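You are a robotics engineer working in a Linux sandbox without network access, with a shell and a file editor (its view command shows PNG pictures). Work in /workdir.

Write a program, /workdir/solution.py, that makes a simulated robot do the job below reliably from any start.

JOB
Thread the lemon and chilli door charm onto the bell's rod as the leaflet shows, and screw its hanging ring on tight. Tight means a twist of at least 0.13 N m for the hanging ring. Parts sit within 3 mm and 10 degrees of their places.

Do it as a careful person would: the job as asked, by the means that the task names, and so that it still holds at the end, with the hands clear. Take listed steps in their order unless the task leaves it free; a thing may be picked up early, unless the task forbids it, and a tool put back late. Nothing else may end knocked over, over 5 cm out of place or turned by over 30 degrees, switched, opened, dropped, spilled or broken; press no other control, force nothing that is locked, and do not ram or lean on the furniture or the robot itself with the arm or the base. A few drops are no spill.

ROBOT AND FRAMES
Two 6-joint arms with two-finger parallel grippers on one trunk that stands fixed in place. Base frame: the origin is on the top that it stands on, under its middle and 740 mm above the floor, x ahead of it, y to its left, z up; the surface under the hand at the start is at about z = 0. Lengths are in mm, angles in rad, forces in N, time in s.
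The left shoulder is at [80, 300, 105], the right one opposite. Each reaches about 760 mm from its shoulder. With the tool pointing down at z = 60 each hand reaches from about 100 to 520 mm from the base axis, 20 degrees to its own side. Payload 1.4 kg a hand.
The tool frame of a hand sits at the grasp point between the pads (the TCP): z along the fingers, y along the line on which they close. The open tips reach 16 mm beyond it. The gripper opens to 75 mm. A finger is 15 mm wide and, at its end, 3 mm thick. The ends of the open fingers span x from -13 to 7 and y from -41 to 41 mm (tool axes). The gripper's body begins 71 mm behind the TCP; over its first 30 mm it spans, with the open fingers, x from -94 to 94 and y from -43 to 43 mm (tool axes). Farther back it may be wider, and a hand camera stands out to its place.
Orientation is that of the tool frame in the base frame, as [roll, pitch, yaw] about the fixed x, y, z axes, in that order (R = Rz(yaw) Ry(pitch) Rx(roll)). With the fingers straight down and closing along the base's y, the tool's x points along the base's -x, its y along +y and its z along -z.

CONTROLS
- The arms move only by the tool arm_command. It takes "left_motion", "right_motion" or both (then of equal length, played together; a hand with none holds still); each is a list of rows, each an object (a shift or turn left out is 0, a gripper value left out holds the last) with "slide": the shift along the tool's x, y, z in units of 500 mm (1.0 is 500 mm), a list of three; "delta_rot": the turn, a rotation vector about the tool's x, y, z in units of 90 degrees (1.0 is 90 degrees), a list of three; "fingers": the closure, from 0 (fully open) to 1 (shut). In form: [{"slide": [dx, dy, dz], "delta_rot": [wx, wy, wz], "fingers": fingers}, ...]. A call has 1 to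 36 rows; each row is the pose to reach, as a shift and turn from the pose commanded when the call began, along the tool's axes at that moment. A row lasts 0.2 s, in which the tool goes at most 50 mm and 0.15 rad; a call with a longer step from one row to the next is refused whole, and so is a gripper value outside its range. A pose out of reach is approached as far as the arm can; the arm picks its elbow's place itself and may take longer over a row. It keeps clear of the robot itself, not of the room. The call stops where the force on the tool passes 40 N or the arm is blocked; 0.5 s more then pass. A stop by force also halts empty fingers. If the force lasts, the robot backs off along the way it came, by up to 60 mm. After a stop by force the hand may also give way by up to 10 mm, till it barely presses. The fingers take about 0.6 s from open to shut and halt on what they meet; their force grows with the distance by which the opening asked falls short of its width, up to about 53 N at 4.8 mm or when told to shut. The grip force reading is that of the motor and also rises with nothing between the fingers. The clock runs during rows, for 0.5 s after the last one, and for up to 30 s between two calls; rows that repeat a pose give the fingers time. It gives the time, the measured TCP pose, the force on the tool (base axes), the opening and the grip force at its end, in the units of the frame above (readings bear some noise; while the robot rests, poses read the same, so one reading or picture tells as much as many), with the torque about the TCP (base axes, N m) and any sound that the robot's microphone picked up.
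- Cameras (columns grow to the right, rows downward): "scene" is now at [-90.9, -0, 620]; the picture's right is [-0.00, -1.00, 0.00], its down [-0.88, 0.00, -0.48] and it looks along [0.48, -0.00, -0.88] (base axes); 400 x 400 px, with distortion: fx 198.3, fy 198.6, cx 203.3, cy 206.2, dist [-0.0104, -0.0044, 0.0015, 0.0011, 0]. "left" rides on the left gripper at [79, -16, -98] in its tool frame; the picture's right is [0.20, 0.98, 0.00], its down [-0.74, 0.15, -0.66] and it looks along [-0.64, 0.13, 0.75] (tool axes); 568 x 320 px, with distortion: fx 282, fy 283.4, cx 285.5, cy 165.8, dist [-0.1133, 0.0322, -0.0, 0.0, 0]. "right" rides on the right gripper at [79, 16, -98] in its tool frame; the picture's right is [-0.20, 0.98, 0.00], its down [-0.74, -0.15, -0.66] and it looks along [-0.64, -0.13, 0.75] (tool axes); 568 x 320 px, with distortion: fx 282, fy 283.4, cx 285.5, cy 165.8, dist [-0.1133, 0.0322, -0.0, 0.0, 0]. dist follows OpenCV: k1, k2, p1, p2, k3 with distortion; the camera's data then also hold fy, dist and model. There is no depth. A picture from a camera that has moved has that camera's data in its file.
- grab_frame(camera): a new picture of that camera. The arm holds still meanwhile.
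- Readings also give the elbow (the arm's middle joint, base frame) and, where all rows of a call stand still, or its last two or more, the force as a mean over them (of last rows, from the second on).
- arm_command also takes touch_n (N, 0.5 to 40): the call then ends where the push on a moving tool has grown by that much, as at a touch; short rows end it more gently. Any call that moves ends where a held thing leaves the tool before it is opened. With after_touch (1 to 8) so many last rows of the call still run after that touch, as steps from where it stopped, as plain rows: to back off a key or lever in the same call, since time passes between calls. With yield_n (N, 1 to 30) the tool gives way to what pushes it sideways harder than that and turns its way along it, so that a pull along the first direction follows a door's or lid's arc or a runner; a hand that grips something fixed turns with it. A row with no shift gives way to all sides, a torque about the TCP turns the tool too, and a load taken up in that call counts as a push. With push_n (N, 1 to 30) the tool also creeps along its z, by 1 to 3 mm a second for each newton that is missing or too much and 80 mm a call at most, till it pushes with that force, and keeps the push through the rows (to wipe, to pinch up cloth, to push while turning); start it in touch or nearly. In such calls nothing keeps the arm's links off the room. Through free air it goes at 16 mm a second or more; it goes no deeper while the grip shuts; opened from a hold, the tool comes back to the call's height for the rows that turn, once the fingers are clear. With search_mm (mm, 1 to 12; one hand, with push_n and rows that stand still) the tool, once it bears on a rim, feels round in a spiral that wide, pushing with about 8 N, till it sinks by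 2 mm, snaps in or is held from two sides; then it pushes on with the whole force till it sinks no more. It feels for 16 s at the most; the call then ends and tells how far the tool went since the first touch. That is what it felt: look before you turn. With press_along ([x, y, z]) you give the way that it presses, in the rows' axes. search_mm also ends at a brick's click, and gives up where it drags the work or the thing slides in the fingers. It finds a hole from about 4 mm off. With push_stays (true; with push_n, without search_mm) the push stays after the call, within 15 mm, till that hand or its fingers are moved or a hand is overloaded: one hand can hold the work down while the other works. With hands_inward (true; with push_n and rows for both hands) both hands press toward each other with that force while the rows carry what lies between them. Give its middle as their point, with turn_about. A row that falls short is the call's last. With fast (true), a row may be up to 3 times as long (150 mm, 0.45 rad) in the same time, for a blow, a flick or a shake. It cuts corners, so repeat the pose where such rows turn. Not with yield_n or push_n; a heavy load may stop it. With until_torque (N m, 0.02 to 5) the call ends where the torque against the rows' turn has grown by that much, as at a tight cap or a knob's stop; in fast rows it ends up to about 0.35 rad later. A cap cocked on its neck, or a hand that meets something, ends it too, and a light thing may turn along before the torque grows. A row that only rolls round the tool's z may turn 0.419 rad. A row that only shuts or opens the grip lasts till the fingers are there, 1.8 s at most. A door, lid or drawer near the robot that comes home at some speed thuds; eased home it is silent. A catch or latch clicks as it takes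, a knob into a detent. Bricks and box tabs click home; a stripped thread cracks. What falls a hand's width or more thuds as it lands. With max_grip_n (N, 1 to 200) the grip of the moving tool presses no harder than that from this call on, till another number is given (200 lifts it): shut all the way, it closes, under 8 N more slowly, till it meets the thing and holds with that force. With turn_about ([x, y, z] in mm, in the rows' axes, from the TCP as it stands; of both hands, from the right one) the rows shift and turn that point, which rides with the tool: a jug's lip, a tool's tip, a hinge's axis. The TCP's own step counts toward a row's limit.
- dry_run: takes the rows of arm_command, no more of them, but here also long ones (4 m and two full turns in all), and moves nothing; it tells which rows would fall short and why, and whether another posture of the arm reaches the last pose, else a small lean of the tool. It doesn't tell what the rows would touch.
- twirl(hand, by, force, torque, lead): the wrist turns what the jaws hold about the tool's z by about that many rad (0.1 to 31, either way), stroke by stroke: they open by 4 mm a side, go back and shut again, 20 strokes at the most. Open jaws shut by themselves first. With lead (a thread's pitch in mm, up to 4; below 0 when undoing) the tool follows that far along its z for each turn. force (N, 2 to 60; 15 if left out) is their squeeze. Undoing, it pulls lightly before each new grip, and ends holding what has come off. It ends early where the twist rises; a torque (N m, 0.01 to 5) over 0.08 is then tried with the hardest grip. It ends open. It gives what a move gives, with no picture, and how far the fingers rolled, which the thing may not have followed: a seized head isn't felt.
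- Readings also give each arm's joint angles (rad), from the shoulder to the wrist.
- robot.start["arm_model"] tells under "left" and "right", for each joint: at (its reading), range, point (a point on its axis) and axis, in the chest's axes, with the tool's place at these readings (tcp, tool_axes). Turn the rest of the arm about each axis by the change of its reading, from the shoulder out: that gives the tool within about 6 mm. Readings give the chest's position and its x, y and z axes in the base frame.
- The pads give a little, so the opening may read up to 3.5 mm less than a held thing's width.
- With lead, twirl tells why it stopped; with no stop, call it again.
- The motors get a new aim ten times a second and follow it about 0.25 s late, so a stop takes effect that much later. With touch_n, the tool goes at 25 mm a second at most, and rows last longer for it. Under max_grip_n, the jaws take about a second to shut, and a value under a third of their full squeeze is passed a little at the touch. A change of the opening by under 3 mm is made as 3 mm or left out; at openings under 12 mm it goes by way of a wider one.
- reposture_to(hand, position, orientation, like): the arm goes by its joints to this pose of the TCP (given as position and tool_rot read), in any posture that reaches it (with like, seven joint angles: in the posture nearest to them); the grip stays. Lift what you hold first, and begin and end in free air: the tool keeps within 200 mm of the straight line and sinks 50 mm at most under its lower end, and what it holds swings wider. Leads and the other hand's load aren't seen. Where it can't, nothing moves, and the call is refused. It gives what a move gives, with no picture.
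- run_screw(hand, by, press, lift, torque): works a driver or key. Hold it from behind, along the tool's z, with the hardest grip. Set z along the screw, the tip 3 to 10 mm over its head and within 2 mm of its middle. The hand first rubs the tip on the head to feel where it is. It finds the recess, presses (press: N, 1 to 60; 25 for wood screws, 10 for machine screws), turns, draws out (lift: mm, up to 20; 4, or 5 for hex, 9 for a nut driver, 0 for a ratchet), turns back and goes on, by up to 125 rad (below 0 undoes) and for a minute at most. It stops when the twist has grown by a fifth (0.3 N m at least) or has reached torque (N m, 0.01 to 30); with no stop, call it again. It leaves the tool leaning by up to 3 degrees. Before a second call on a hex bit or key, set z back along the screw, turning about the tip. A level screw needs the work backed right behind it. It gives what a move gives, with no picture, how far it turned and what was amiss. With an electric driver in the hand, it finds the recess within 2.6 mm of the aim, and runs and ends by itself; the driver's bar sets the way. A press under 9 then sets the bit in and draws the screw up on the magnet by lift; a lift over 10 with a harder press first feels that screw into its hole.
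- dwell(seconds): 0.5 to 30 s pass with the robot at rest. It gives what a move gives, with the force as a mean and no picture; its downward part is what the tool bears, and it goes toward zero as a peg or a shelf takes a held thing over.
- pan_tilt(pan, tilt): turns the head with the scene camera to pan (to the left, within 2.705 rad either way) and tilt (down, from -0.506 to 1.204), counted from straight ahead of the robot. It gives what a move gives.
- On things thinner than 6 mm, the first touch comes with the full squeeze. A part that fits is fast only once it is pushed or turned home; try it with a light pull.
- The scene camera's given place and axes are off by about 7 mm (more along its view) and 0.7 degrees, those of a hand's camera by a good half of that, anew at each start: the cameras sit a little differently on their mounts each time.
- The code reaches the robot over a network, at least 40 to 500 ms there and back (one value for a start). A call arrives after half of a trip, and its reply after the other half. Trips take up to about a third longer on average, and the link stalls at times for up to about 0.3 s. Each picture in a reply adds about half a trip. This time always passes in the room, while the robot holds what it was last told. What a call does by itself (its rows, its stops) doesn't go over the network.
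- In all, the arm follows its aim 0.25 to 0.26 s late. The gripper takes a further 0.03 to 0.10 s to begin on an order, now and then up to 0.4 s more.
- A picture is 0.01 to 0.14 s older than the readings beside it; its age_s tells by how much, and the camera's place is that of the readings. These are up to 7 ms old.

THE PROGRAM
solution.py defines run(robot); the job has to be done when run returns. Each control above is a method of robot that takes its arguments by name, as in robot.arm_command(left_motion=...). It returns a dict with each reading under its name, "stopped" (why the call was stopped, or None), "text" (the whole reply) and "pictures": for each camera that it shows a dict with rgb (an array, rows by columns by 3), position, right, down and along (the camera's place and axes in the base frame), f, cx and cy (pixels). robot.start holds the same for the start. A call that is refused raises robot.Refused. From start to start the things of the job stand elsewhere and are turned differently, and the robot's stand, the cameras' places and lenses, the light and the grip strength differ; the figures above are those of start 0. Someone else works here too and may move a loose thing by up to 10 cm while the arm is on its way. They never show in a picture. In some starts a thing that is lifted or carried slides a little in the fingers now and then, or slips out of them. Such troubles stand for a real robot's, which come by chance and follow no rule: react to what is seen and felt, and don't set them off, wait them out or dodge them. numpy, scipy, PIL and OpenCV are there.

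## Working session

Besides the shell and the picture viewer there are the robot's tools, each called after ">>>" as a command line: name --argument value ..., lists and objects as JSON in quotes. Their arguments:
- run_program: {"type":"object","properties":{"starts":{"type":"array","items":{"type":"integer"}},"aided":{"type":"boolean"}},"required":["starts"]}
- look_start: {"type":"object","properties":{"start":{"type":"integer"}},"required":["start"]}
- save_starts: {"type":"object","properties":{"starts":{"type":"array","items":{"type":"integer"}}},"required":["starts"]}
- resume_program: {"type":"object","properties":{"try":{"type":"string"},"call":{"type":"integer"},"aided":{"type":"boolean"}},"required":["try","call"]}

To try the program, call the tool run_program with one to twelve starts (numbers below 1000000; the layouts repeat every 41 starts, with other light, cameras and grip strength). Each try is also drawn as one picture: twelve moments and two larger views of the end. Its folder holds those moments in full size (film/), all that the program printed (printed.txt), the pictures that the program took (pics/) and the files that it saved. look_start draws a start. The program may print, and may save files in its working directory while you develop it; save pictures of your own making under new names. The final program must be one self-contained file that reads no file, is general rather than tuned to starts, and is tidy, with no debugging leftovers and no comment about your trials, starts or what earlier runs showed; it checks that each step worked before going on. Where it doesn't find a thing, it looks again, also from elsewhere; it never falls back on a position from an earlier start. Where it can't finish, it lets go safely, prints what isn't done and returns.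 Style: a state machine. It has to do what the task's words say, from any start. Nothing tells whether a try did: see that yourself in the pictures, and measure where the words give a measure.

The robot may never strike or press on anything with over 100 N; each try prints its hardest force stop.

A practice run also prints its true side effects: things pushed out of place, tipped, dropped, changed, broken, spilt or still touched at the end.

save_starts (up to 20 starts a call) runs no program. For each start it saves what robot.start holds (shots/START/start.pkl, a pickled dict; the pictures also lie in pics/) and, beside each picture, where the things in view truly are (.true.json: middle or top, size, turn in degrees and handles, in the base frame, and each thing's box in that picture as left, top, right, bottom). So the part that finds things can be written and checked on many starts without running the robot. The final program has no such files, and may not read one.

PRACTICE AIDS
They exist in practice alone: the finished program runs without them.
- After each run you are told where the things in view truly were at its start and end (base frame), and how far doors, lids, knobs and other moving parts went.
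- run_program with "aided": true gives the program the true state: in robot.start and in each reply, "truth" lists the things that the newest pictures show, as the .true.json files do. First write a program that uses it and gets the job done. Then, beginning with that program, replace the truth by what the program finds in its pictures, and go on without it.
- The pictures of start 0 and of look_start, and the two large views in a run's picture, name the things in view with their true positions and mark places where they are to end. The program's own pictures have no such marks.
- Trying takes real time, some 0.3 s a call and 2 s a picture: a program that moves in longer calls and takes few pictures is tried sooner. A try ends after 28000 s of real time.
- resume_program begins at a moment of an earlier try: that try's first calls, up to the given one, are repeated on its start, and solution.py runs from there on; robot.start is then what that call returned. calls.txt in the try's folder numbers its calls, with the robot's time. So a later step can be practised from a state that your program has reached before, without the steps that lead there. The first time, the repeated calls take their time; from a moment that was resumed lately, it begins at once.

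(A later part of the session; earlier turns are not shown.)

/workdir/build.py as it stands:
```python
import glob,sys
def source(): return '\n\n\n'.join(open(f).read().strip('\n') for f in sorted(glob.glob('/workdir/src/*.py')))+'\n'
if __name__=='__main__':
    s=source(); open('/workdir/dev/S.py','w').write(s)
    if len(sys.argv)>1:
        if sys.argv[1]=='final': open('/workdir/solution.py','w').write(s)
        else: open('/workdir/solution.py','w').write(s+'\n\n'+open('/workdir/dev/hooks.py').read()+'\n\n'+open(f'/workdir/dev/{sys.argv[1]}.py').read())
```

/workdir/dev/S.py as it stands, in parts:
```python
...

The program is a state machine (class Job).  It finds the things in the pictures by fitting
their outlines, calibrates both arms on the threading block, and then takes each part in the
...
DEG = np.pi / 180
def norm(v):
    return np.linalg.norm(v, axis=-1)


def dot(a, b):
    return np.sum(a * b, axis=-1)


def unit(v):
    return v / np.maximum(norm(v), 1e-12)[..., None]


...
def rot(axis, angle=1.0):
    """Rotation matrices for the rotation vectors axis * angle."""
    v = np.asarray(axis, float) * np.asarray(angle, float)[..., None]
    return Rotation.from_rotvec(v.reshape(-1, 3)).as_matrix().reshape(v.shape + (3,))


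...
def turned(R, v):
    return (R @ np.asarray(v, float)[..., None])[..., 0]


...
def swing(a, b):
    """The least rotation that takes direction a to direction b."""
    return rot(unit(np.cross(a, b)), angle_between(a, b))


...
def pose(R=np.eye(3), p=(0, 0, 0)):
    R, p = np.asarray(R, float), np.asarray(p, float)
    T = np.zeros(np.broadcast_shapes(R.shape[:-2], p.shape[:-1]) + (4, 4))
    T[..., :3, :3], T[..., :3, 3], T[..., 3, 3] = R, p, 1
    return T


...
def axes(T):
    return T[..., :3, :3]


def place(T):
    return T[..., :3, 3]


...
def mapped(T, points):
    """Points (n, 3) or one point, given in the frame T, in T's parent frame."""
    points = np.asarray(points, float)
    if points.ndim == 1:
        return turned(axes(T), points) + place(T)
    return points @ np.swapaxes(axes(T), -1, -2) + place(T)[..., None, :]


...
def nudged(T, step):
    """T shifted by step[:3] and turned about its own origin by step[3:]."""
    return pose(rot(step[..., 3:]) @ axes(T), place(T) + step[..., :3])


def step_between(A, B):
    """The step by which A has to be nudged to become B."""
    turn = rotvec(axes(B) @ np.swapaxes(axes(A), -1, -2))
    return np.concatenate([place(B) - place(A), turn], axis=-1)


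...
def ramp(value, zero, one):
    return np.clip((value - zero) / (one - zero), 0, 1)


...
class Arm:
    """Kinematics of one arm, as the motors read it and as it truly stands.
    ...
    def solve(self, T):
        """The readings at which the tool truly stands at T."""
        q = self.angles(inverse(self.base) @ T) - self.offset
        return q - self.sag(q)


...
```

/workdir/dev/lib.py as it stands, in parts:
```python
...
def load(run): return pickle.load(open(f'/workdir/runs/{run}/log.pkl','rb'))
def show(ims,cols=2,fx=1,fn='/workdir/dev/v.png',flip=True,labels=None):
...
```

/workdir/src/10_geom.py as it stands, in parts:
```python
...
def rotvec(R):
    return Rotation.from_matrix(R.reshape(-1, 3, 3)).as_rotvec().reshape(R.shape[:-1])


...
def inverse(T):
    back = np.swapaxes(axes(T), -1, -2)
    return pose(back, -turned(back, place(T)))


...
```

View /workdir/dev/v.png

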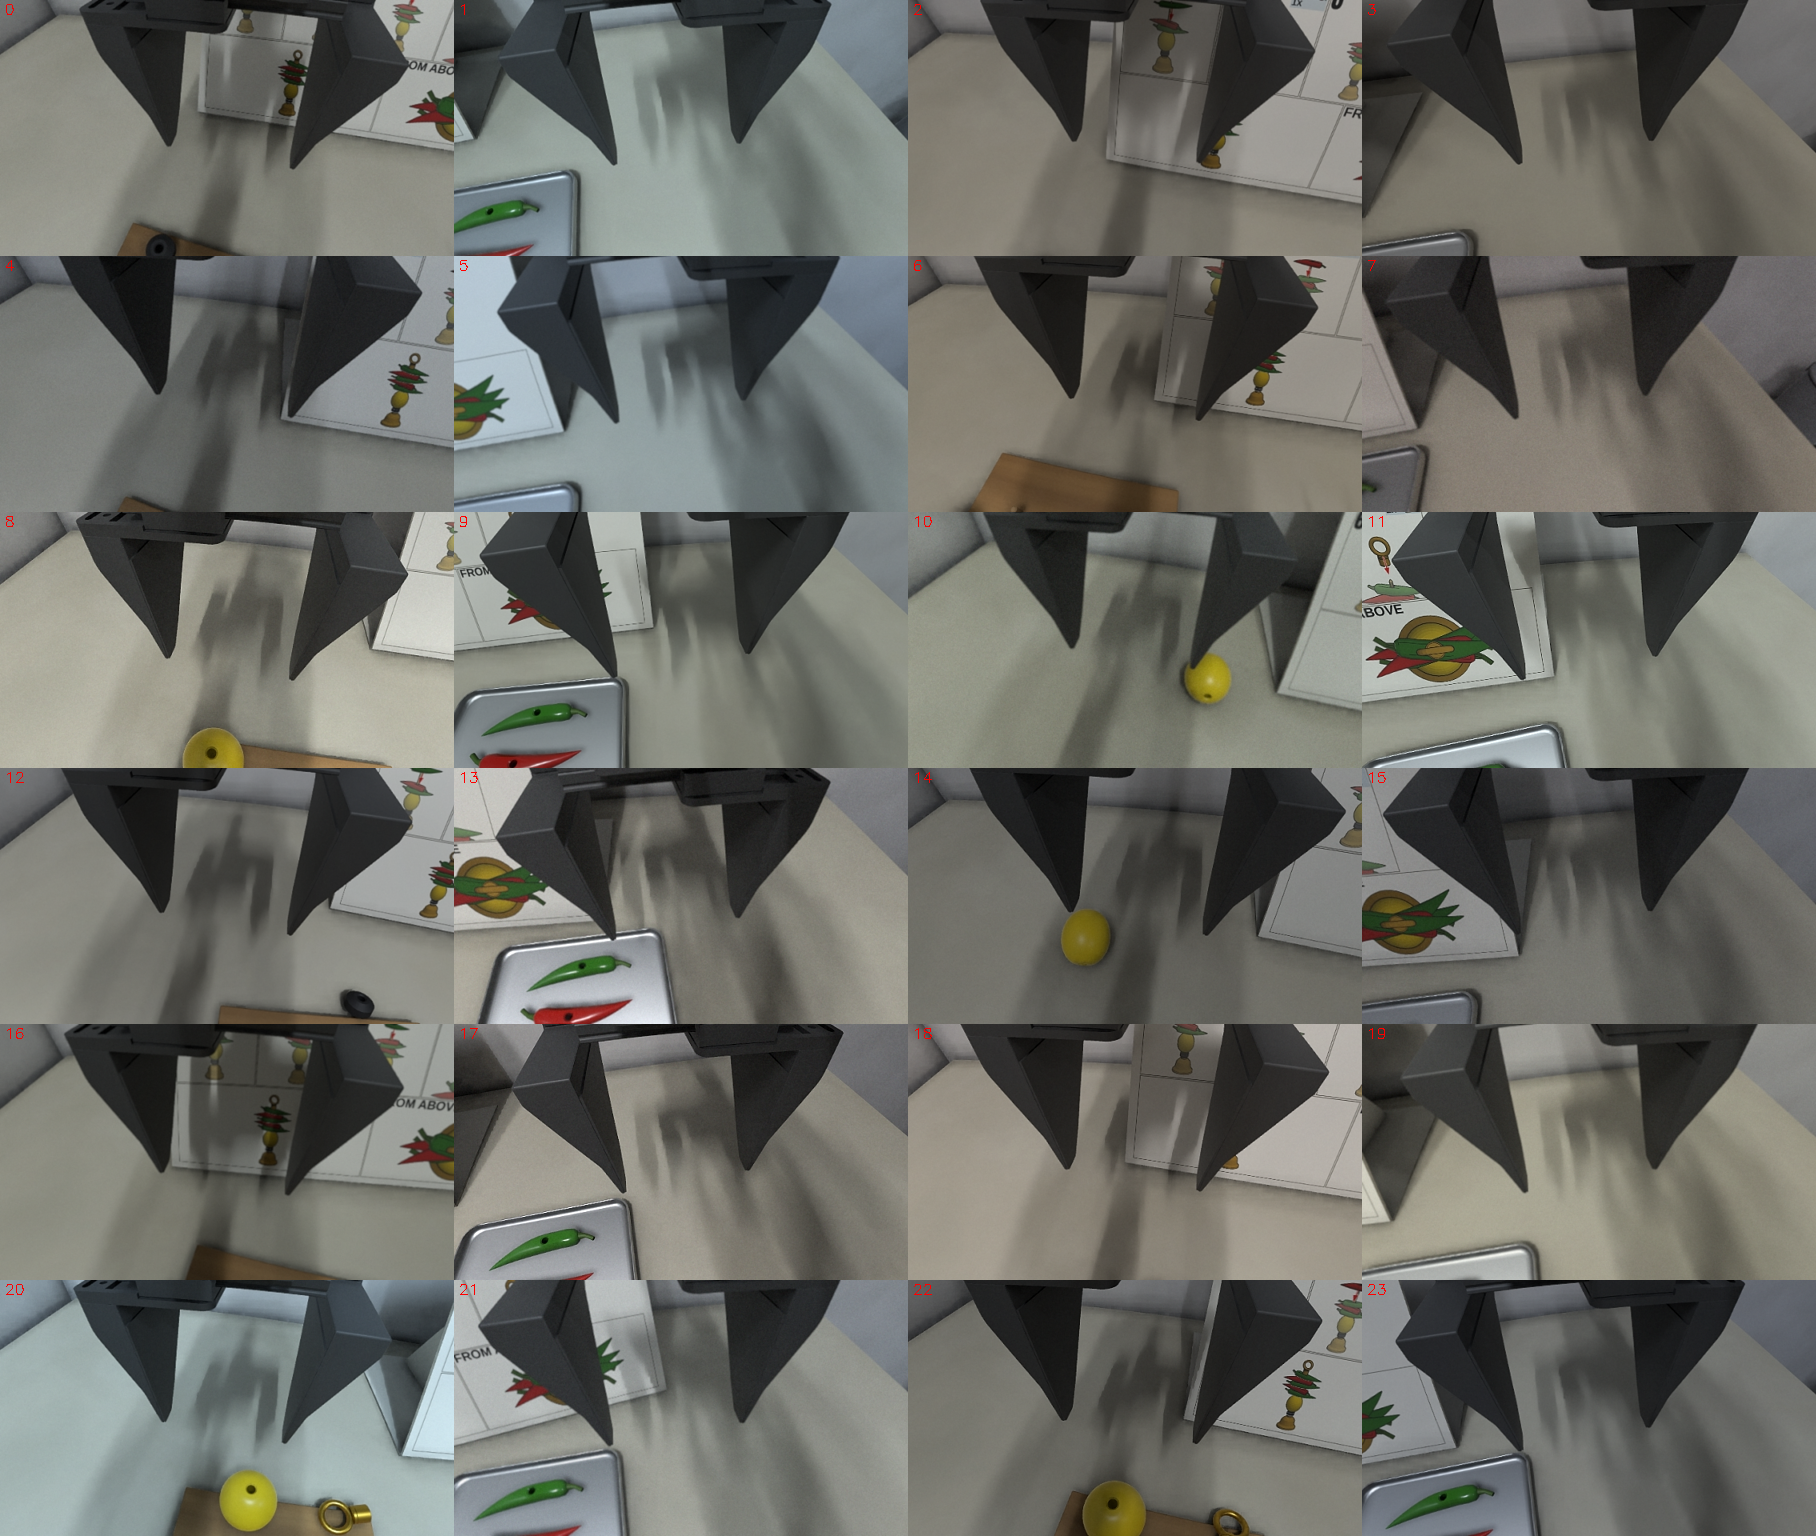

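```bash
cd /workdir/src; cat > 30_shapes.py <<'E'
# ------------------------------------------------------------------------------ colours
# Each function tells from 0 to 1 how well white-balanced pixels match a material.

def tints(rgb):
    """Log ratios of red and of blue to green, and the brightness (the table's is about 1)."""
    logs = np.log(rgb + 0.03)
    return logs[..., 0] - logs[..., 1], logs[..., 2] - logs[..., 1], rgb[..., 1]


def yellow(rgb):
    r, b, _ = tints(rgb)
    return ramp(b, -0.45, -0.75) * ramp(r, 0.30, 0.20) * ramp(r, -0.25, -0.12)


def brass(rgb):
    r, b, _ = tints(rgb)
    return ramp(b + r, -0.22, -0.42) * ramp(r, 0.02, 0.10) * ramp(r, 0.65, 0.5)


def wood(rgb):
    r, b, _ = tints(rgb)
    return ramp(r, 0.09, 0.18) * ramp(r, 0.8, 0.6) * ramp(b + r, -0.5, -0.3) * ramp(b, 0.05, -0.05)


def red(rgb):
    r, b, _ = tints(rgb)
    return ramp(r + b, 0.25, 0.5) * ramp(r, 0.3, 0.5)


def green(rgb):
    r, b, _ = tints(rgb)
    return ramp(r, -0.12, -0.3) * ramp(b, -0.1, -0.3)


def black(rgb):
    r, b, v = tints(rgb)
    return ramp(v, 0.55, 0.38) * ramp(np.abs(r), 0.22, 0.12) * ramp(b, -0.2, -0.08)


def grey(rgb):
    r, b, _ = tints(rgb)
    return ramp(np.abs(r), 0.2, 0.1) * ramp(np.abs(b - 0.05), 0.3, 0.2)


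# ------------------------------------------------------------------------------ shapes

class Shape:
    """A union of convex pieces of one colour; each piece is given by its corners."""

    def __init__(self, colour, pieces):
        self.colour, self.corners = colour, np.vstack(pieces)
        ends = np.cumsum([len(piece) for piece in pieces])
        self.pieces = np.split(np.arange(ends[-1]), ends[:-1])


def box(low, high):
    return np.array(list(itertools.product(*zip(low, high))), float)


def hoop(middle, normal, radius, count=24):
    across = turned(swing(Z, normal), X) if normal[2] > -0.999 else X
    spokes = turned(rot(unit(normal), np.arange(count) * 2 * np.pi / count), across)
    return np.asarray(middle, float) + radius * spokes


def lathe(*profile, count=32):
    """A convex solid of revolution about z from (radius, z) pairs."""
    return np.vstack([hoop(z * Z, Z, radius, count) for radius, z in profile])


def tube(spine):
    """Convex pieces along a spine of (x, y, z, radius) rows."""
    spine = np.array(spine, float)
    ahead = unit(np.gradient(spine[:, :3], axis=0))
    hoops = [hoop(row[:3], way, row[3], 16) for row, way in zip(spine, ahead)]
    return [np.vstack(pair) for pair in zip(hoops, hoops[1:])]


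def balls_along(a, b, radius, count):
    return np.c_[np.linspace(a, b, count), np.full(count, radius)]


def moved_balls(T, balls):
    middles = mapped(T, balls[:, :3])
    return np.concatenate([middles, np.broadcast_to(balls[:, 3:], middles.shape[:-1] + (1,))], -1)


# The block's origin is on the table under the rod, with y toward the leaflet.
BLOCK_HALF, BLOCK_TOP, ROD_TOP, ROD_RADIUS = 65.0, 20.0, 208.0, 2.7
BLOCK = [Shape(wood, [box([-BLOCK_HALF, -BLOCK_HALF, 0], [BLOCK_HALF, BLOCK_HALF, BLOCK_TOP]),
                      lathe((37, 20), (37, 28))])]
ROD = [Shape(brass, [lathe((ROD_RADIUS, 75), (ROD_RADIUS, 204), (0.9, ROD_TOP), count=16)])]
BOARD_HALF, TRAY_HALF = np.array([85.0, 80.0]), np.array([85.0, 120.0])
BOARD = [Shape(wood, [box([*-BOARD_HALF, 0], [*BOARD_HALF, 10])])]

# Each part has its origin in the middle of its hole, and the hole along z.
BEAD = [Shape(black, [lathe((6, -8), (11.5, -4), (11.5, 4), (6, 8))])]
LEMON = [Shape(yellow, [lathe(*[(22.5 * np.cos(a), 25.3 * np.sin(a))
                                for a in np.linspace(-1.41, 1.41, 17)])])]
POD = np.array([[-33, 3, 0, 4], [-30, 2.5, 0, 6.5], [-15, 0.6, 0, 7], [0, 0, 0, 7],
                [14, 0.8, 0, 6.3], [28, 3, 0, 4.5], [40, 6.5, 0, 2.4], [50, 10, 0, 0.3]])
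STEM = np.array([[-33, 3, 0, 2.2], [-41, 5, 0, 1.9], [-48, 9, 0, 1.6]])
EYE = np.array([[12.7 * np.sin(a), 0, 21 + 12.7 * np.cos(a), 2.8]
                for a in np.linspace(0, 2 * np.pi, 21)])
RING = [Shape(brass, [lathe((7.5, -6.5), (7.5, 6.5))] + tube(EYE))]


def finger(width, side):
    """The convex pieces of one finger in the tool frame, from the tip back."""
    sections = [(16, -4.5, 6.5, 3), (-10, -31, 7.4, 7), (-57, -99, 9, 33), (-66, -99, 9, 33)]
    slabs = [box([far, side * width / 2, z], [near, side * (width / 2 + thick), z])
             for z, far, near, thick in sections]
    return [np.vstack(pair) for pair in zip(slabs, slabs[1:])]
E
cat > 40_vision.py <<'E'
# ------------------------------------------------------------------------------ pictures

def white_balance(picture):
    """Channel gains that make the table in a camera's picture grey."""
    rgb = picture["rgb"].reshape(-1, 3) / 140.0
    r, b, v = tints(rgb)
    plain = (np.abs(r) < 0.3) & (np.abs(b) < 0.3) & (v > np.median(v)) & (v < 1.7)
    return np.exp(-np.array([np.median(r[plain]), 0, np.median(b[plain])]))


class View:
    """A picture, with the pose of its camera and the spread of that pose's error."""

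    def __init__(self, picture, camera, gains, spread=(0.5, 0.1 * DEG)):
        self.pose, self.spread = camera, np.repeat(spread, 3)
        self.focal = np.array([picture["f"], picture["fy"]])
        self.middle = np.array([picture["cx"], picture["cy"]])
        self.lens = np.array(picture["dist"], float)
        image = cv2.GaussianBlur(picture["rgb"].astype(np.float32), (0, 0), 0.6) * gains
        self.image = (image / np.percentile(image[..., 1], 75)).astype(np.float32)
        self.size = np.array(image.shape[1::-1])
        self.hidden = np.zeros(image.shape[:2], np.uint8)

    def flat(self, points):
        """Pinhole coordinates of points."""
        seen = (points - place(self.pose)) @ axes(self.pose)
        return seen[..., :2] / np.maximum(seen[..., 2:], 3)

    def pixels(self, points):
        k1, k2, p1, p2, k3 = self.lens
        xy = np.clip(self.flat(points), -4, 4)
        x, y = xy[..., 0], xy[..., 1]
        r = np.minimum(x * x + y * y, 2.2)
        bent = xy * (1 + r * (k1 + r * (k2 + r * k3)))[..., None]
        bent += np.stack([2 * p1 * x * y + p2 * (r + 2 * x * x),
                          p1 * (r + 2 * y * y) + 2 * p2 * x * y], -1)
        return bent * self.focal + self.middle

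    def rays(self, pixels):
        matrix = np.c_[np.diag([*self.focal, 0])[:, :2], [*self.middle, 1]]
        xy = cv2.undistortPoints(np.reshape(pixels, (-1, 1, 2)).astype(float), matrix, self.lens)
        return unit(np.c_[xy[:, 0], np.ones(len(xy))]) @ axes(self.pose).T

    def on_level(self, pixels, z):
        """Where the pixels' rays meet the level z; far away if they point above the horizon."""
        rays, eye = self.rays(pixels), place(self.pose)
        return eye + rays * ((eye[2] - z) / np.maximum(-rays[:, 2:], 1e-3))

    def scale(self, point):
        """Pixels per mm at a point."""
        return self.focal[0] / np.maximum(dot(point - place(self.pose), self.pose[:3, 2]), 3)

    def pick(self, image, pixels):
        at = np.clip(np.rint(pixels).astype(int), 0, self.size - 1)
        return image[at[..., 1], at[..., 0]]

    def shows(self, pixels, border=3):
        inside = np.all((pixels > border) & (pixels < self.size - 1 - border), axis=-1)
        return inside & (self.pick(self.hidden, pixels) == 0)

    def cover(self, pieces, margin=0):
        """A mask of convex pieces, given by their corners, grown by a margin in pixels."""
        mask = np.zeros_like(self.hidden)
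        for corners in pieces:
            hull = cv2.convexHull(self.flat(corners).astype(np.float32), returnPoints=False)[:, 0]
            rim = np.linspace(corners[hull], corners[np.roll(hull, -1)], 4, endpoint=False)
            polygon = self.pixels(rim.transpose(1, 0, 2).reshape(-1, 3))
            cv2.fillPoly(mask, [np.rint(polygon * 8).astype(np.int32)], 1, shift=3)
        return grown(mask, margin)

    def silhouette(self, shapes, T, margin=0):
        return self.cover([mapped(T, shape.corners[piece])
                           for shape in shapes for piece in shape.pieces], margin)

    def outline(self, shape, T):
        """Evenly spaced points on the visible outline of a shape, their pixels and normals."""
        corners = mapped(T, shape.corners)
        flat = self.flat(corners) * self.focal
        hulls = [piece[cv2.convexHull(flat[piece].astype(np.float32), returnPoints=False)[:, 0]]
                 for piece in shape.pieces]
        a, b = np.concatenate(hulls), np.concatenate([np.roll(hull, -1) for hull in hulls])
        length = np.clip(norm(flat[b] - flat[a]), 1e-9, 900)
        way = unit(flat[b] - flat[a])
        outward, ends = np.c_[way[:, 1], -way[:, 0]], np.cumsum(length)
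        marks = np.arange(0.7, ends[-1], 2.5)
        edge = np.searchsorted(ends, marks)
        share = ((ends[edge] - marks) / length[edge])[:, None]
        points = corners[a[edge]] * share + corners[b[edge]] * (1 - share)
        pixels = self.pixels(points)
        keep = self.shows(pixels)
        if len(hulls) > 1:
            probe = self.flat(points) * self.focal + 0.7 * outward[edge]
            beyond = probe @ outward.T - dot(flat[a], outward)
            firsts = np.cumsum([0] + [len(hull) for hull in hulls[:-1]])
            keep &= np.maximum.reduceat(beyond, firsts, axis=1).min(axis=1) > 0
        along = unit(self.pixels(points + 0.01 * unit(corners[b] - corners[a])[edge]) - pixels)
        return points[keep], pixels[keep], np.c_[along[:, 1], -along[:, 0]][keep]

    def edges(self, pixels, normals, colour, reach):
        """For each outline pixel, the way along its normal to where the colour ends, and how
        clear that edge is (0 to 1)."""
        steps = np.arange(-reach - 2.5, reach + 2.6, 0.5)
        line = pixels[:, None] + normals[:, None] * steps[:, None]
        seen = cv2.remap(self.image, line.astype(np.float32), None, cv2.INTER_LINEAR,
                         borderMode=cv2.BORDER_REPLICATE)
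        like, change = colour(seen), norm(seen[:, 6:-2] - seen[:, 2:-6])
        before, here, after = change[:, :-2], change[:, 1:-1], change[:, 2:]
        contrast = here / (norm(seen[:, 5:-5]) + 0.3)
        clear = ramp(contrast, 0.03, 0.16) * ((here >= before) & (here > after))
        clear *= np.maximum(like[:, :-10], like[:, 2:-8]) * self.shows(line[:, 5:-5], 1)
        clear *= 1 - (0.3 if colour is grey else 0.7) * like[:, 10:]
        best = np.argmax(clear * (1 + contrast) / (1 + (steps[5:-5] / reach) ** 2), axis=1)
        at = np.arange(len(pixels)), best
        bend = np.minimum(before[at] - 2 * here[at] + after[at], -1e-6)
        between = np.clip((before[at] - after[at]) / (2 * bend), -1, 1)
        return steps[5:-5][best] + 0.5 * between, clear[at]

    def pull(self, points, normals):
        """How far each point's pixel goes along its normal for a mm along x, y and z."""
        moves = self.pixels(points[:, None] + 0.01 * np.eye(3)) - self.pixels(points)[:, None]
        return dot(moves, normals[:, None]) / 0.01


def grown(mask, margin):
    kernel = cv2.getStructuringElement(cv2.MORPH_ELLIPSE, (2 * abs(margin) + 1,) * 2)
    return cv2.dilate(mask, kernel) if margin >= 0 else cv2.erode(mask, kernel)


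# ------------------------------------------------------------------------------ outline fit

class Body:
    """Shapes at a guessed pose, with the spread of that guess (shifts, then turns)."""

    def __init__(self, shapes, guess, spread):
        self.shapes, self.guess, self.pose = shapes, guess, guess
        self.spread = np.repeat(spread, 3) if len(spread) == 2 else np.array(spread, float)
        self.support = 0.0            # share of the visible outline that lies on edges
        self.matched = 0              # outline points that lie on edges, in each view
        self.information = None       # what the edges alone tell about the pose


def fit(bodies, views, reaches=(10, 7, 5, 3, 2, 2)):
    """Move the bodies, and the cameras within their spread, till outlines lie on edges.

    Each body has one more unknown: by how many pixels blur swells its outline.  The cameras'
    fitted poses are returned; the views keep theirs.
    """
    cameras, first = [view.pose for view in views], 7 * len(bodies)
    swell = np.zeros(len(bodies))
    prior = np.concatenate([np.r_[body.spread, 0.25] for body in bodies]
                           + [view.spread for view in views]) ** -2.0
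    for reach in reaches:
        away = np.concatenate(
            [np.r_[step_between(b.guess, b.pose), s] for b, s in zip(bodies, swell)]
            + [step_between(camera, view.pose) for camera, view in zip(cameras, views)])
        blocks = []
        for i, body in enumerate(bodies):
            body.matched, total = np.zeros(len(views)), 1
            for (k, view), shape in itertools.product(enumerate(views), body.shapes):
                points, pixels, normals = view.outline(shape, body.pose)
                if len(points) == 0:
                    continue
                miss, clear = view.edges(pixels, normals, shape.colour, reach)
                miss, pull = miss - swell[i], view.pull(points, normals)
                rows = np.zeros((len(points), len(prior)))
                rows[:, 7 * i:7 * i + 7] = np.c_[
                    pull, np.cross(points - place(body.pose), pull), np.ones(len(points))]
                rows[:, first + 6 * k:first + 6 * k + 6] = -np.c_[
                    pull, np.cross(points - place(view.pose), pull)]
                blocks.append((rows, miss, clear))
                body.matched[k] += np.sum(ramp(clear, 0.1, 0.4) * ramp(np.abs(miss), 1.6, 0.8))
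                total += len(points)
            body.support = body.matched.sum() / total
        if not blocks:
            break
        rows, miss, clear = (np.concatenate(column) for column in zip(*blocks))
        step = np.zeros(len(prior))
        for width in (0.7 * reach, 0.45 * reach, 0.3 * reach):
            weight = clear / (1 + ((miss - rows @ step) / width) ** 2) ** 2 / max(1, width) ** 2
            normal = (rows.T * weight) @ rows
            step = np.linalg.solve(normal + np.diag(prior), rows.T @ (weight * miss) - prior * away)
        swell += step[6:first:7]
        for i, body in enumerate(bodies):
            own = slice(7 * i, 7 * i + 6)
            body.pose, body.information = nudged(body.pose, step[own]), normal[own, own]
        for view, own in zip(views, step[first:].reshape(-1, 6)):
            view.pose = nudged(view.pose, own)
    fitted = [view.pose for view in views]
    for view, camera in zip(views, cameras):
        view.pose = camera
    return fitted
E
cd /workdir; python build.py; cat > dev/d.py <<'E'
from S import *
import S,pickle,time,json,glob
from lib import show,load,th,ths
np.set_printoptions(precision=2,suppress=True,linewidth=170)
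def start(k): return pickle.load(open(f'/workdir/shots/{k}/start.pkl','rb'))
def truth(k):
    T={}
    for f in glob.glob(f'/workdir/shots/{k}/pics/*.true.json'):
        for t in json.load(open(f))['things']: T[(t['name'],tuple(t['centre']))]=t
    return {'truth':list(T.values())}
def draw(view,items,at=None,r=None,px=400,cam=None,gam=.8):
    """items: (shapes,T); crop round a world point"""
    old=view.pose
    if cam is not None: view.pose=cam
    im=(255*np.clip(view.image*.6,0,1)**gam).astype(np.uint8)
    im[view.hidden>0]=im[view.hidden>0]*[1,.8,1]
    if at is None: o=np.zeros(2);k=px/400*1.0; im=cv2.resize(im,None,fx=k,fy=k,interpolation=cv2.INTER_CUBIC)
    else:
        c=view.pixels(np.array(at,float)); rr=r*view.scale(np.array(at,float)); k=px/(2*rr); o=c-rr
        im=cv2.warpAffine(im,np.array([[k,0,(.5-o[0])*k-.5],[0,k,(.5-o[1])*k-.5]]),(px,px),flags=cv2.INTER_CUBIC)
    for shapes,T in items:
        for sh in shapes:
            p,u,n=view.outline(sh,T)
            if not len(p): continue
            m,c=view.edges(u,n,sh.colour,2)
            for a,cc,mm in zip((u-o+.5)*k-.5,c,m): cv2.circle(im,tuple(int(v) for v in np.rint(a*4)),3,(0,255,255) if cc>.25 and abs(mm)<1.2 else (255,0,255),-1,cv2.LINE_AA,2)
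    view.pose=old
    return im
def fitshape(make,x0,sd,sets,iters=(6,5,4,3,3,2,2,2),say=True):
    """make(x)->shapes; sets: list of (body,views). joint fit of the shape by numeric differences"""
    x0=np.array(x0,float); x=x0.copy(); sd=np.broadcast_to(sd,x.shape)*1.
    for reach in iters:
        shapes=make(x); D=[[ (b.corners-a.corners)/1e-3 for a,b in zip(shapes,make(x+1e-3*e))] for e in np.eye(len(x))]
        H=np.diag(sd**-2); g=-(x-x0)/sd**2; res=[]
        for body,views in sets:
            body.shapes=shapes; cams=fit([body],views,(reach,reach)); n=len(x)+6+6*len(views)
            A=np.zeros((n,n));b=np.zeros(n); pr=np.r_[np.zeros(len(x)),body.spread**-2,np.concatenate([v.spread**-2 for v in views])]
            aw=np.r_[np.zeros(len(x)),step_between(body.guess,body.pose),np.concatenate([step_between(v.pose,c) for v,c in zip(views,cams)])]
            for k,(v,c) in enumerate(zip(views,cams)):
                old=v.pose; v.pose=c
                for si,sh in enumerate(shapes):
                    p,u,nn=v.outline(sh,body.pose)
                    if not len(p): continue
                    m,cl=v.edges(u,nn,sh.colour,reach); pull=v.pull(p,nn); C=mapped(body.pose,sh.corners); fl=v.flat(C)
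                    hs=[pc[cv2.convexHull((fl[pc]*v.focal).astype(np.float32),returnPoints=False)[:,0]] for pc in sh.pieces]
                    a=np.concatenate(hs);bb=np.concatenate([np.roll(h,-1) for h in hs]); e=C[bb]-C[a]
                    t=np.clip(dot(p[:,None]-C[a],e)/(dot(e,e)+1e-12),0,1); j=norm(C[a]+t[...,None]*e-p[:,None]).argmin(1); t=t[np.arange(len(p)),j][:,None]
                    r=np.zeros((len(p),n))
                    for i in range(len(x)): r[:,i]=dot((D[i][si][a[j]]*(1-t)+D[i][si][bb[j]]*t)@axes(body.pose).T,pull)
                    r[:,len(x):len(x)+6]=np.c_[pull,np.cross(p-place(body.pose),pull)]; r[:,len(x)+6+6*k:len(x)+12+6*k]=-np.c_[pull,np.cross(p-place(c),pull)]
                    w=cl/(1+(m/(.5*reach))**2)**2; A+=(r.T*w)@r; b+=r.T@(w*m); res+=list(m[cl>.3])
                v.pose=old
            A+=np.diag(pr); b-=pr*aw; m=len(x); K=np.linalg.solve(A[m:,m:],np.c_[A[m:,:m],b[m:]])
            H+=A[:m,:m]-A[:m,m:]@K[:,:m]; g+=b[:m]-A[:m,m:]@K[:,m]
        x+=np.linalg.solve(H,g)
    if say: print('x',x,'\nsd',np.sqrt(np.diag(np.linalg.inv(H))),'medres',np.median(np.abs(res)).round(2),'support',np.mean([b.support for b,_ in sets]).round(2))
    return x
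E
cd dev; cat > t2.py <<'E'
from d import *
sets=[]
for k in range(41):
    st=start(k)
    for h in('left','right'):
        a=Arm(h,st); p=st['pictures'][h]
        v=View(p,a.mount,white_balance(p),(3.5,.4*DEG)); sets.append((Body(None,pose(),(.01,1e-5)),[v]))
def make(x):
    o=[]
    for s in(1,-1):
        sec=[]
        for z,far,near,nearo,th in((16,x[0],x[1],x[1],x[2]),(x[3],x[4],x[5],x[6],x[7]),(-57,x[8],x[9],x[10],x[11])):
            sec.append(np.array([[far,s*37.5,z],[near,s*37.5,z],[nearo,s*(37.5+th),z],[far,s*(37.5+th*(1 if z==16 else .3)),z]]))
        o+=[np.vstack(sec[:2]),np.vstack(sec[1:])]
    return [Shape(black,o)]
x=[-4.5,6.5,3,-10,-31,7.4,7.4,7,-80,9,9,33]
for b,(v,) in sets: b.shapes=make(x); b.spread=np.repeat([3.5,.4*DEG],3); v.hidden[235:]=1
for b,(v,) in sets:
    b.spread=np.repeat([.01,1e-5],3)
ims=[]
for b,(v,) in sets[:12]:
    c=fit([b],[v],(16,12,8,5,3,2)); ims.append(draw(v,[(b.shapes,b.pose)],cam=c[0])); print(b.support,step_between(v.pose,c[0])*[1,1,1,57,57,57])
show(ims,3)
E
python t2.py
```

```text
0.39175177280557394 [-2.81  3.18  6.16 -0.42 -0.17  0.13]
0.4900892529259447 [ 0.94 -0.96  7.71 -0.13 -0.06  0.13]
0.4145774283304216 [ 0.25  3.49  2.49 -0.08 -0.16 -0.06]
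0.4152700714778106 [ 1.62 -0.58  3.1  -0.08 -0.12  0.04]
0.4491468167913243 [ 1.78  1.49  4.02  0.05 -0.17 -0.13]
0.4724724569083628 [-1.11 -1.36  7.81 -0.12 -0.27  0.05]
0.42832673049967096 [-1.42  2.05  8.05 -0.02 -0.21  0.  ]
0.4834387146768632 [ 1.69  1.65  4.85 -0.27 -0.14  0.13]
0.39389826776730125 [-1.54  2.7   4.92 -0.15 -0.19  0.05]
0.4649130071522396 [ 5.9  -2.23  2.13 -0.28 -0.02  0.3 ]
0.494145742389185 [-1.98  0.16 11.4   0.1  -0.17 -0.03]
0.42981110157473834 [ 0.    0.52  2.01 -0.23 -0.17  0.15]
```

View /workdir/dev/v.png

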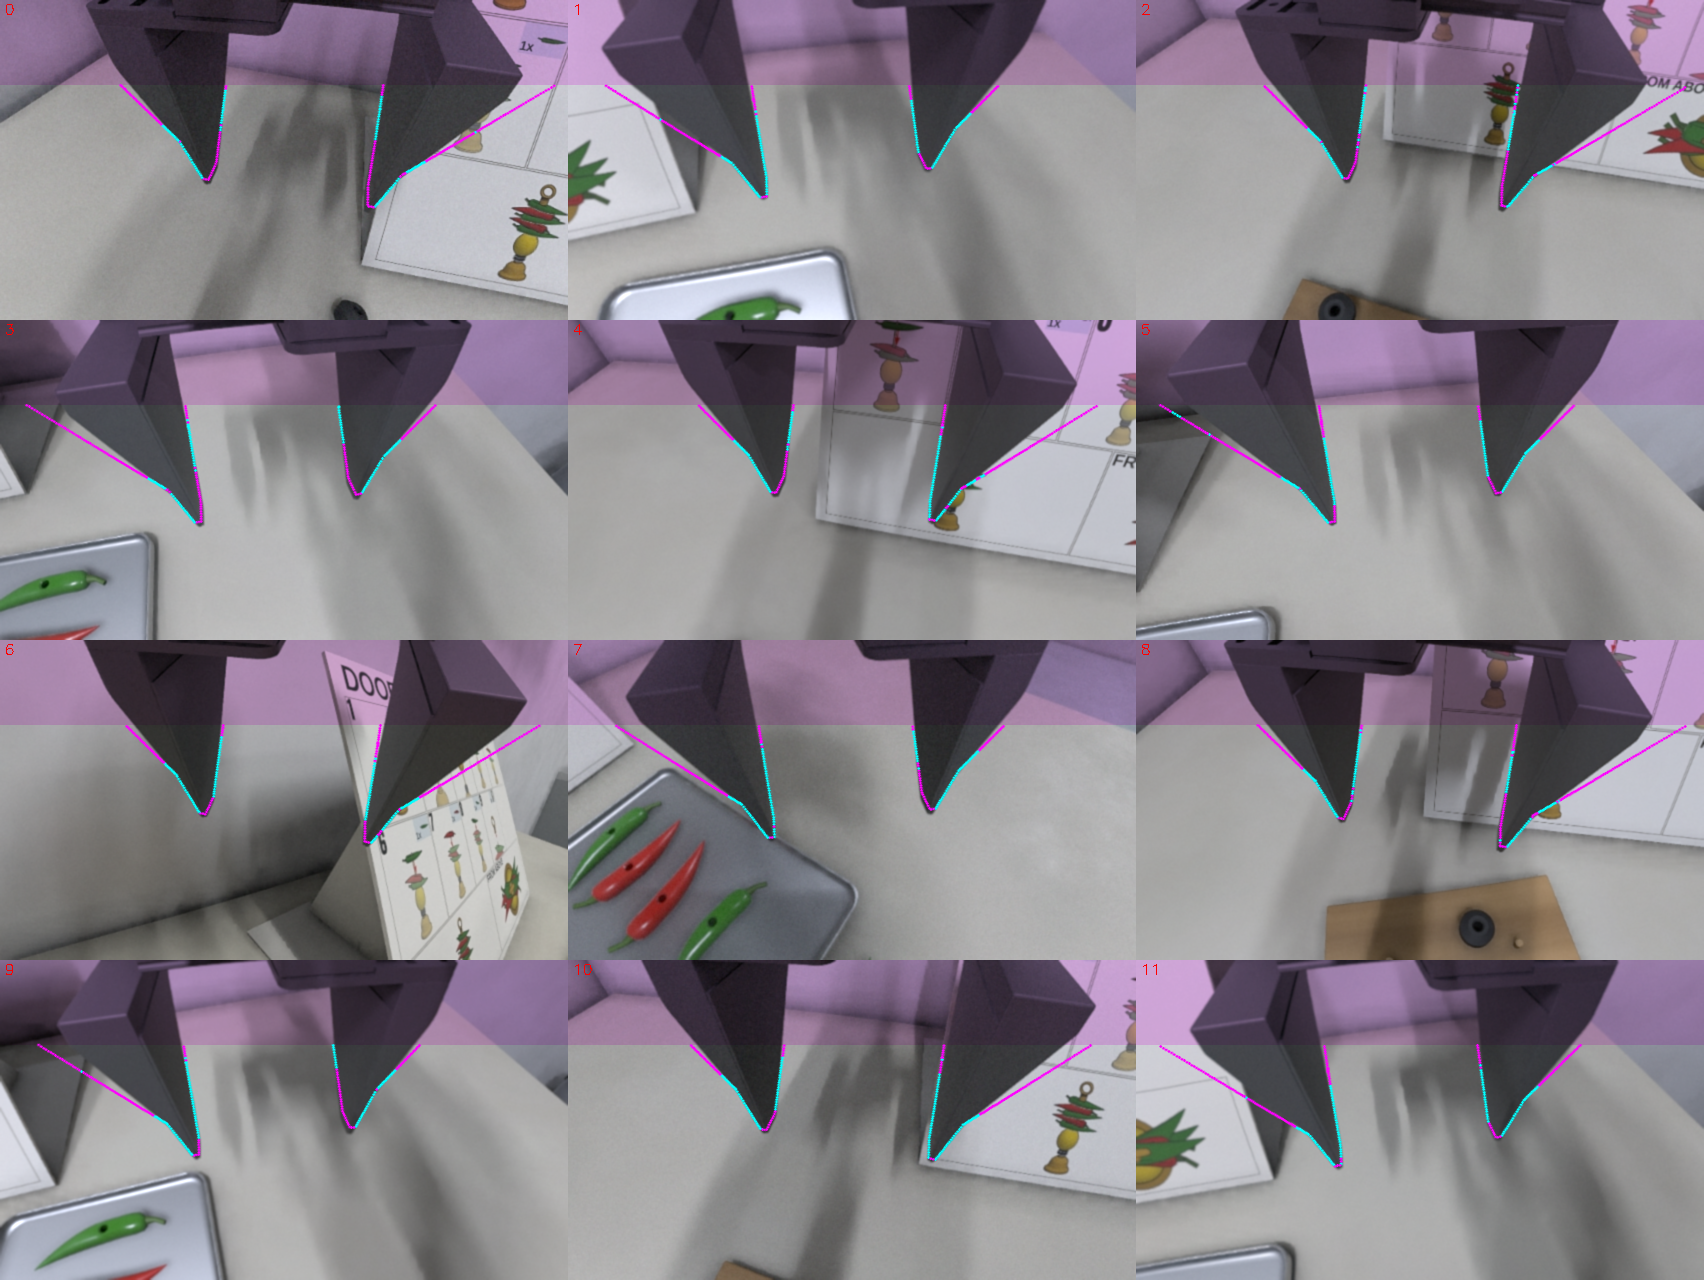

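```bash
cd /workdir/dev; cat > t2.py <<'E'
from d import *
sets=[]
for k in range(41):
    st=start(k)
    for h in('left','right'):
        a=Arm(h,st); p=st['pictures'][h]
        v=View(p,a.mount,white_balance(p),(3.5,.4*DEG)); sets.append((Body(None,pose(),(.01,1e-5)),[v]))
def make(x):
    o=[]
    for s in(1,-1):
        sec=[]
        for z,far,near,th,inn in((16,-4.5,x[0],x[1],x[9]),(x[10],x[2],x[3],x[4],x[9]),(-50,x[5],x[6],x[7],x[8])):
            sec.append(np.array([[far,s*(37.5+inn),z],[near,s*(37.5+inn),z],[near,s*(37.5+th),z],[far,s*(37.5+th*(1 if z==16 else .4)),z]]))
        o+=[np.vstack(sec[:2]),np.vstack(sec[1:])]
    return [Shape(black,o)]
x=[6.5,3,-20,7,7,-70,9,22,0,0,-3]
for b,(v,) in sets: b.shapes=make(x); v.hidden[235:]=1
for b,(v,) in sets: 
    v.prior=v.pose
x=fitshape(make,x,[2,2,10,2,3,20,2,5,2,1,8],sets,(14,14,14,12,12,12))
ims=[];E=[]
for b,(v,) in sets:
    b.shapes=make(x);c=fit([b],[v],(16,12,8,5,3,2)); E.append(np.r_[b.support,step_between(v.pose,c[0])*[1,1,1,57,57,57]])
    if len(ims)<6: ims.append(draw(v,[(b.shapes,b.pose)],cam=c[0]))
print(np.mean(E,0),np.std(E,0),np.min(E,0))
show(ims,3)
E
time python t2.py
```

```text
x [  7.18   1.97 -23.12   6.8    6.13 -78.22   5.01  25.49   6.55  -0.84  -7.73] 
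sd [0.09 0.08 0.12 0.1  0.11 2.29 0.17 0.22 0.44 0.07 0.08] medres 0.24 support 0.92
[ 0.96 -1.42  0.41  4.45 -0.09 -0.01  0.02] [0.07 3.09 2.19 3.73 0.33 0.16 0.14] [ 0.42 -8.39 -6.35 -4.76 -0.81 -0.29 -0.31]
real	0m8.701s
user	0m8.545s
sys	0m0.331s
```

View /workdir/dev/v.png

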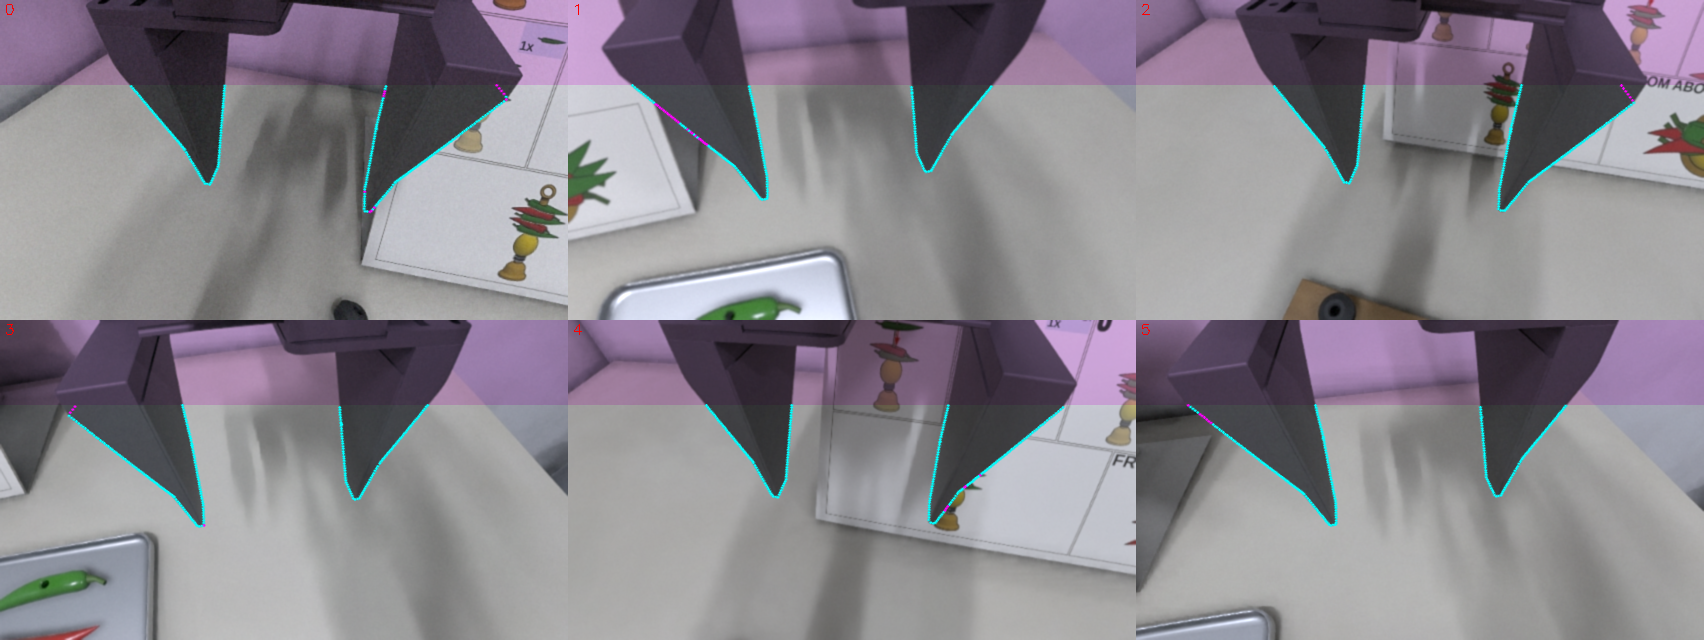

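```bash
cd /workdir/dev; cat > t2.py <<'E'
from d import *
sets=[];arms=[]
for k in range(41):
    st=start(k)
    for h in('left','right'):
        a=Arm(h,st); p=st['pictures'][h]; arms.append(a)
        v=View(p,a.mount,white_balance(p),(3.5,.4*DEG)); sets.append((Body(None,pose(),(.01,1e-5)),[v]))
def make(x):
    o=[]
    for s in(1,-1):
        sec=[]
        for z,far,near,th,inn in((16,-4.5,x[0],x[1],x[9]),(x[10],x[2],x[3],x[4],x[11]),(-56,x[5],x[6],x[7],x[8])):
            sec.append(np.array([[far,s*(37.5+inn),z],[near,s*(37.5+inn),z],[near,s*(37.5+th),z],[far,s*(37.5+max(inn+1,th*(1 if z==16 else .4))),z]]))
        o+=[np.vstack(sec[:2]),np.vstack(sec[1:])]
    return [Shape(black,o)]
x=[7.2,3,-23,7,7.5,-85,7,30,7,0,-9,0]
for b,(v,) in sets: b.shapes=make(x); v.hidden[235:]=1
for it in range(3):
  x=fitshape(make,x,[2,2,10,2,3,20,3,5,4,1,8,1],sets,(14,14,12,12,12))
  ims=[];E=[]
  for b,(v,) in sets:
    b.shapes=make(x);c=fit([b],[v],(16,12,8,5,3,2)); e=inverse(v.pose)@c[0]; E.append(np.r_[b.support,place(e),rotvec(axes(e))/DEG])
  E=np.array(E);print(np.mean(E[::2],0),np.mean(E[1::2],0),np.std(E,0),np.sort(E[:,0])[:8])
c3=pickle.load(open('cal3.pkl','rb'))[31:].reshape(6,15)
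for i,j in enumerate((0,1,8,9,20,21)): print(E[j],c3[i,6:12])
E
time python t2.py
```

```text
x [  7.35   3.01 -27.3    6.66   7.85 -70.87   5.82  28.21   5.34   0.09  -9.07   0.89] 
sd [0.09 0.09 0.2  0.13 0.14 3.06 0.22 0.28 0.55 0.08 0.11 0.1 ] medres 0.16 support 0.92
[ 0.97  0.43 -1.76  1.11 -0.02  0.13  0.21] [ 0.96  0.26 -0.94  0.53  0.05 -0.03 -0.07] [0.03 2.2  2.36 4.61 0.19 0.15 0.25] [0.86 0.88 0.89 0.89 0.89 0.92 0.92 0.93]
x [  7.36   2.9  -27.53   6.72   7.82 -70.72   5.93  28.04   5.22   0.01  -9.34   0.83] 
sd [0.09 0.09 0.2  0.12 0.14 3.22 0.21 0.28 0.57 0.07 0.11 0.1 ] medres 0.15 support 0.92
[ 0.97  0.45 -1.78  1.35 -0.01  0.13  0.21] [ 0.95  0.25 -0.95  0.77  0.06 -0.02 -0.06] [0.03 2.19 2.35 4.61 0.19 0.14 0.25] [0.86 0.88 0.88 0.89 0.9  0.91 0.92 0.93]
x [  7.35   2.93 -27.63   6.75   7.82 -70.32   5.97  28.     5.17   0.04  -9.39   0.87] 
sd [0.09 0.09 0.2  0.13 0.14 3.32 0.22 0.28 0.58 0.08 0.11 0.1 ] medres 0.15 support 0.92
[ 0.97  0.48 -1.74  1.26 -0.    0.11  0.2 ] [ 0.96  0.22 -0.92  0.67  0.06 -0.01 -0.05] [0.03 2.2  2.35 4.61 0.19 0.13 0.25] [0.86 0.89 0.89 0.89 0.89 0.91 0.92 0.92]
[ 0.94  2.47  1.35  1.83 -0.03  0.15  0.17] [2.99 1.97 2.75 0.02 0.2  0.  ]
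[ 0.89 -1.2  -3.85  2.82  0.35 -0.01 -0.21] [-0.33 -1.94  1.85  0.46 -0.08 -0.06]
[ 0.97  2.19  0.67  0.8  -0.02  0.02 -0.26] [ 2.99  2.25  0.91 -0.13 -0.3  -0.33]
[ 0.96 -3.18 -3.74 -6.86 -0.15 -0.23 -0.32] [-1.87 -1.1  -8.06 -0.22 -0.19 -0.01]
[ 0.95 -3.88  0.44  1.31 -0.33  0.05  0.21] [-3.55  2.43  0.95 -0.52 -0.15  0.01]
[ 0.95 -2.09 -2.35 -1.    0.35 -0.22  0.11] [-1.5   0.15 -2.29  0.36 -0.14  0.  ]
real	0m17.599s
user	0m17.555s
sys	0m0.240s
```

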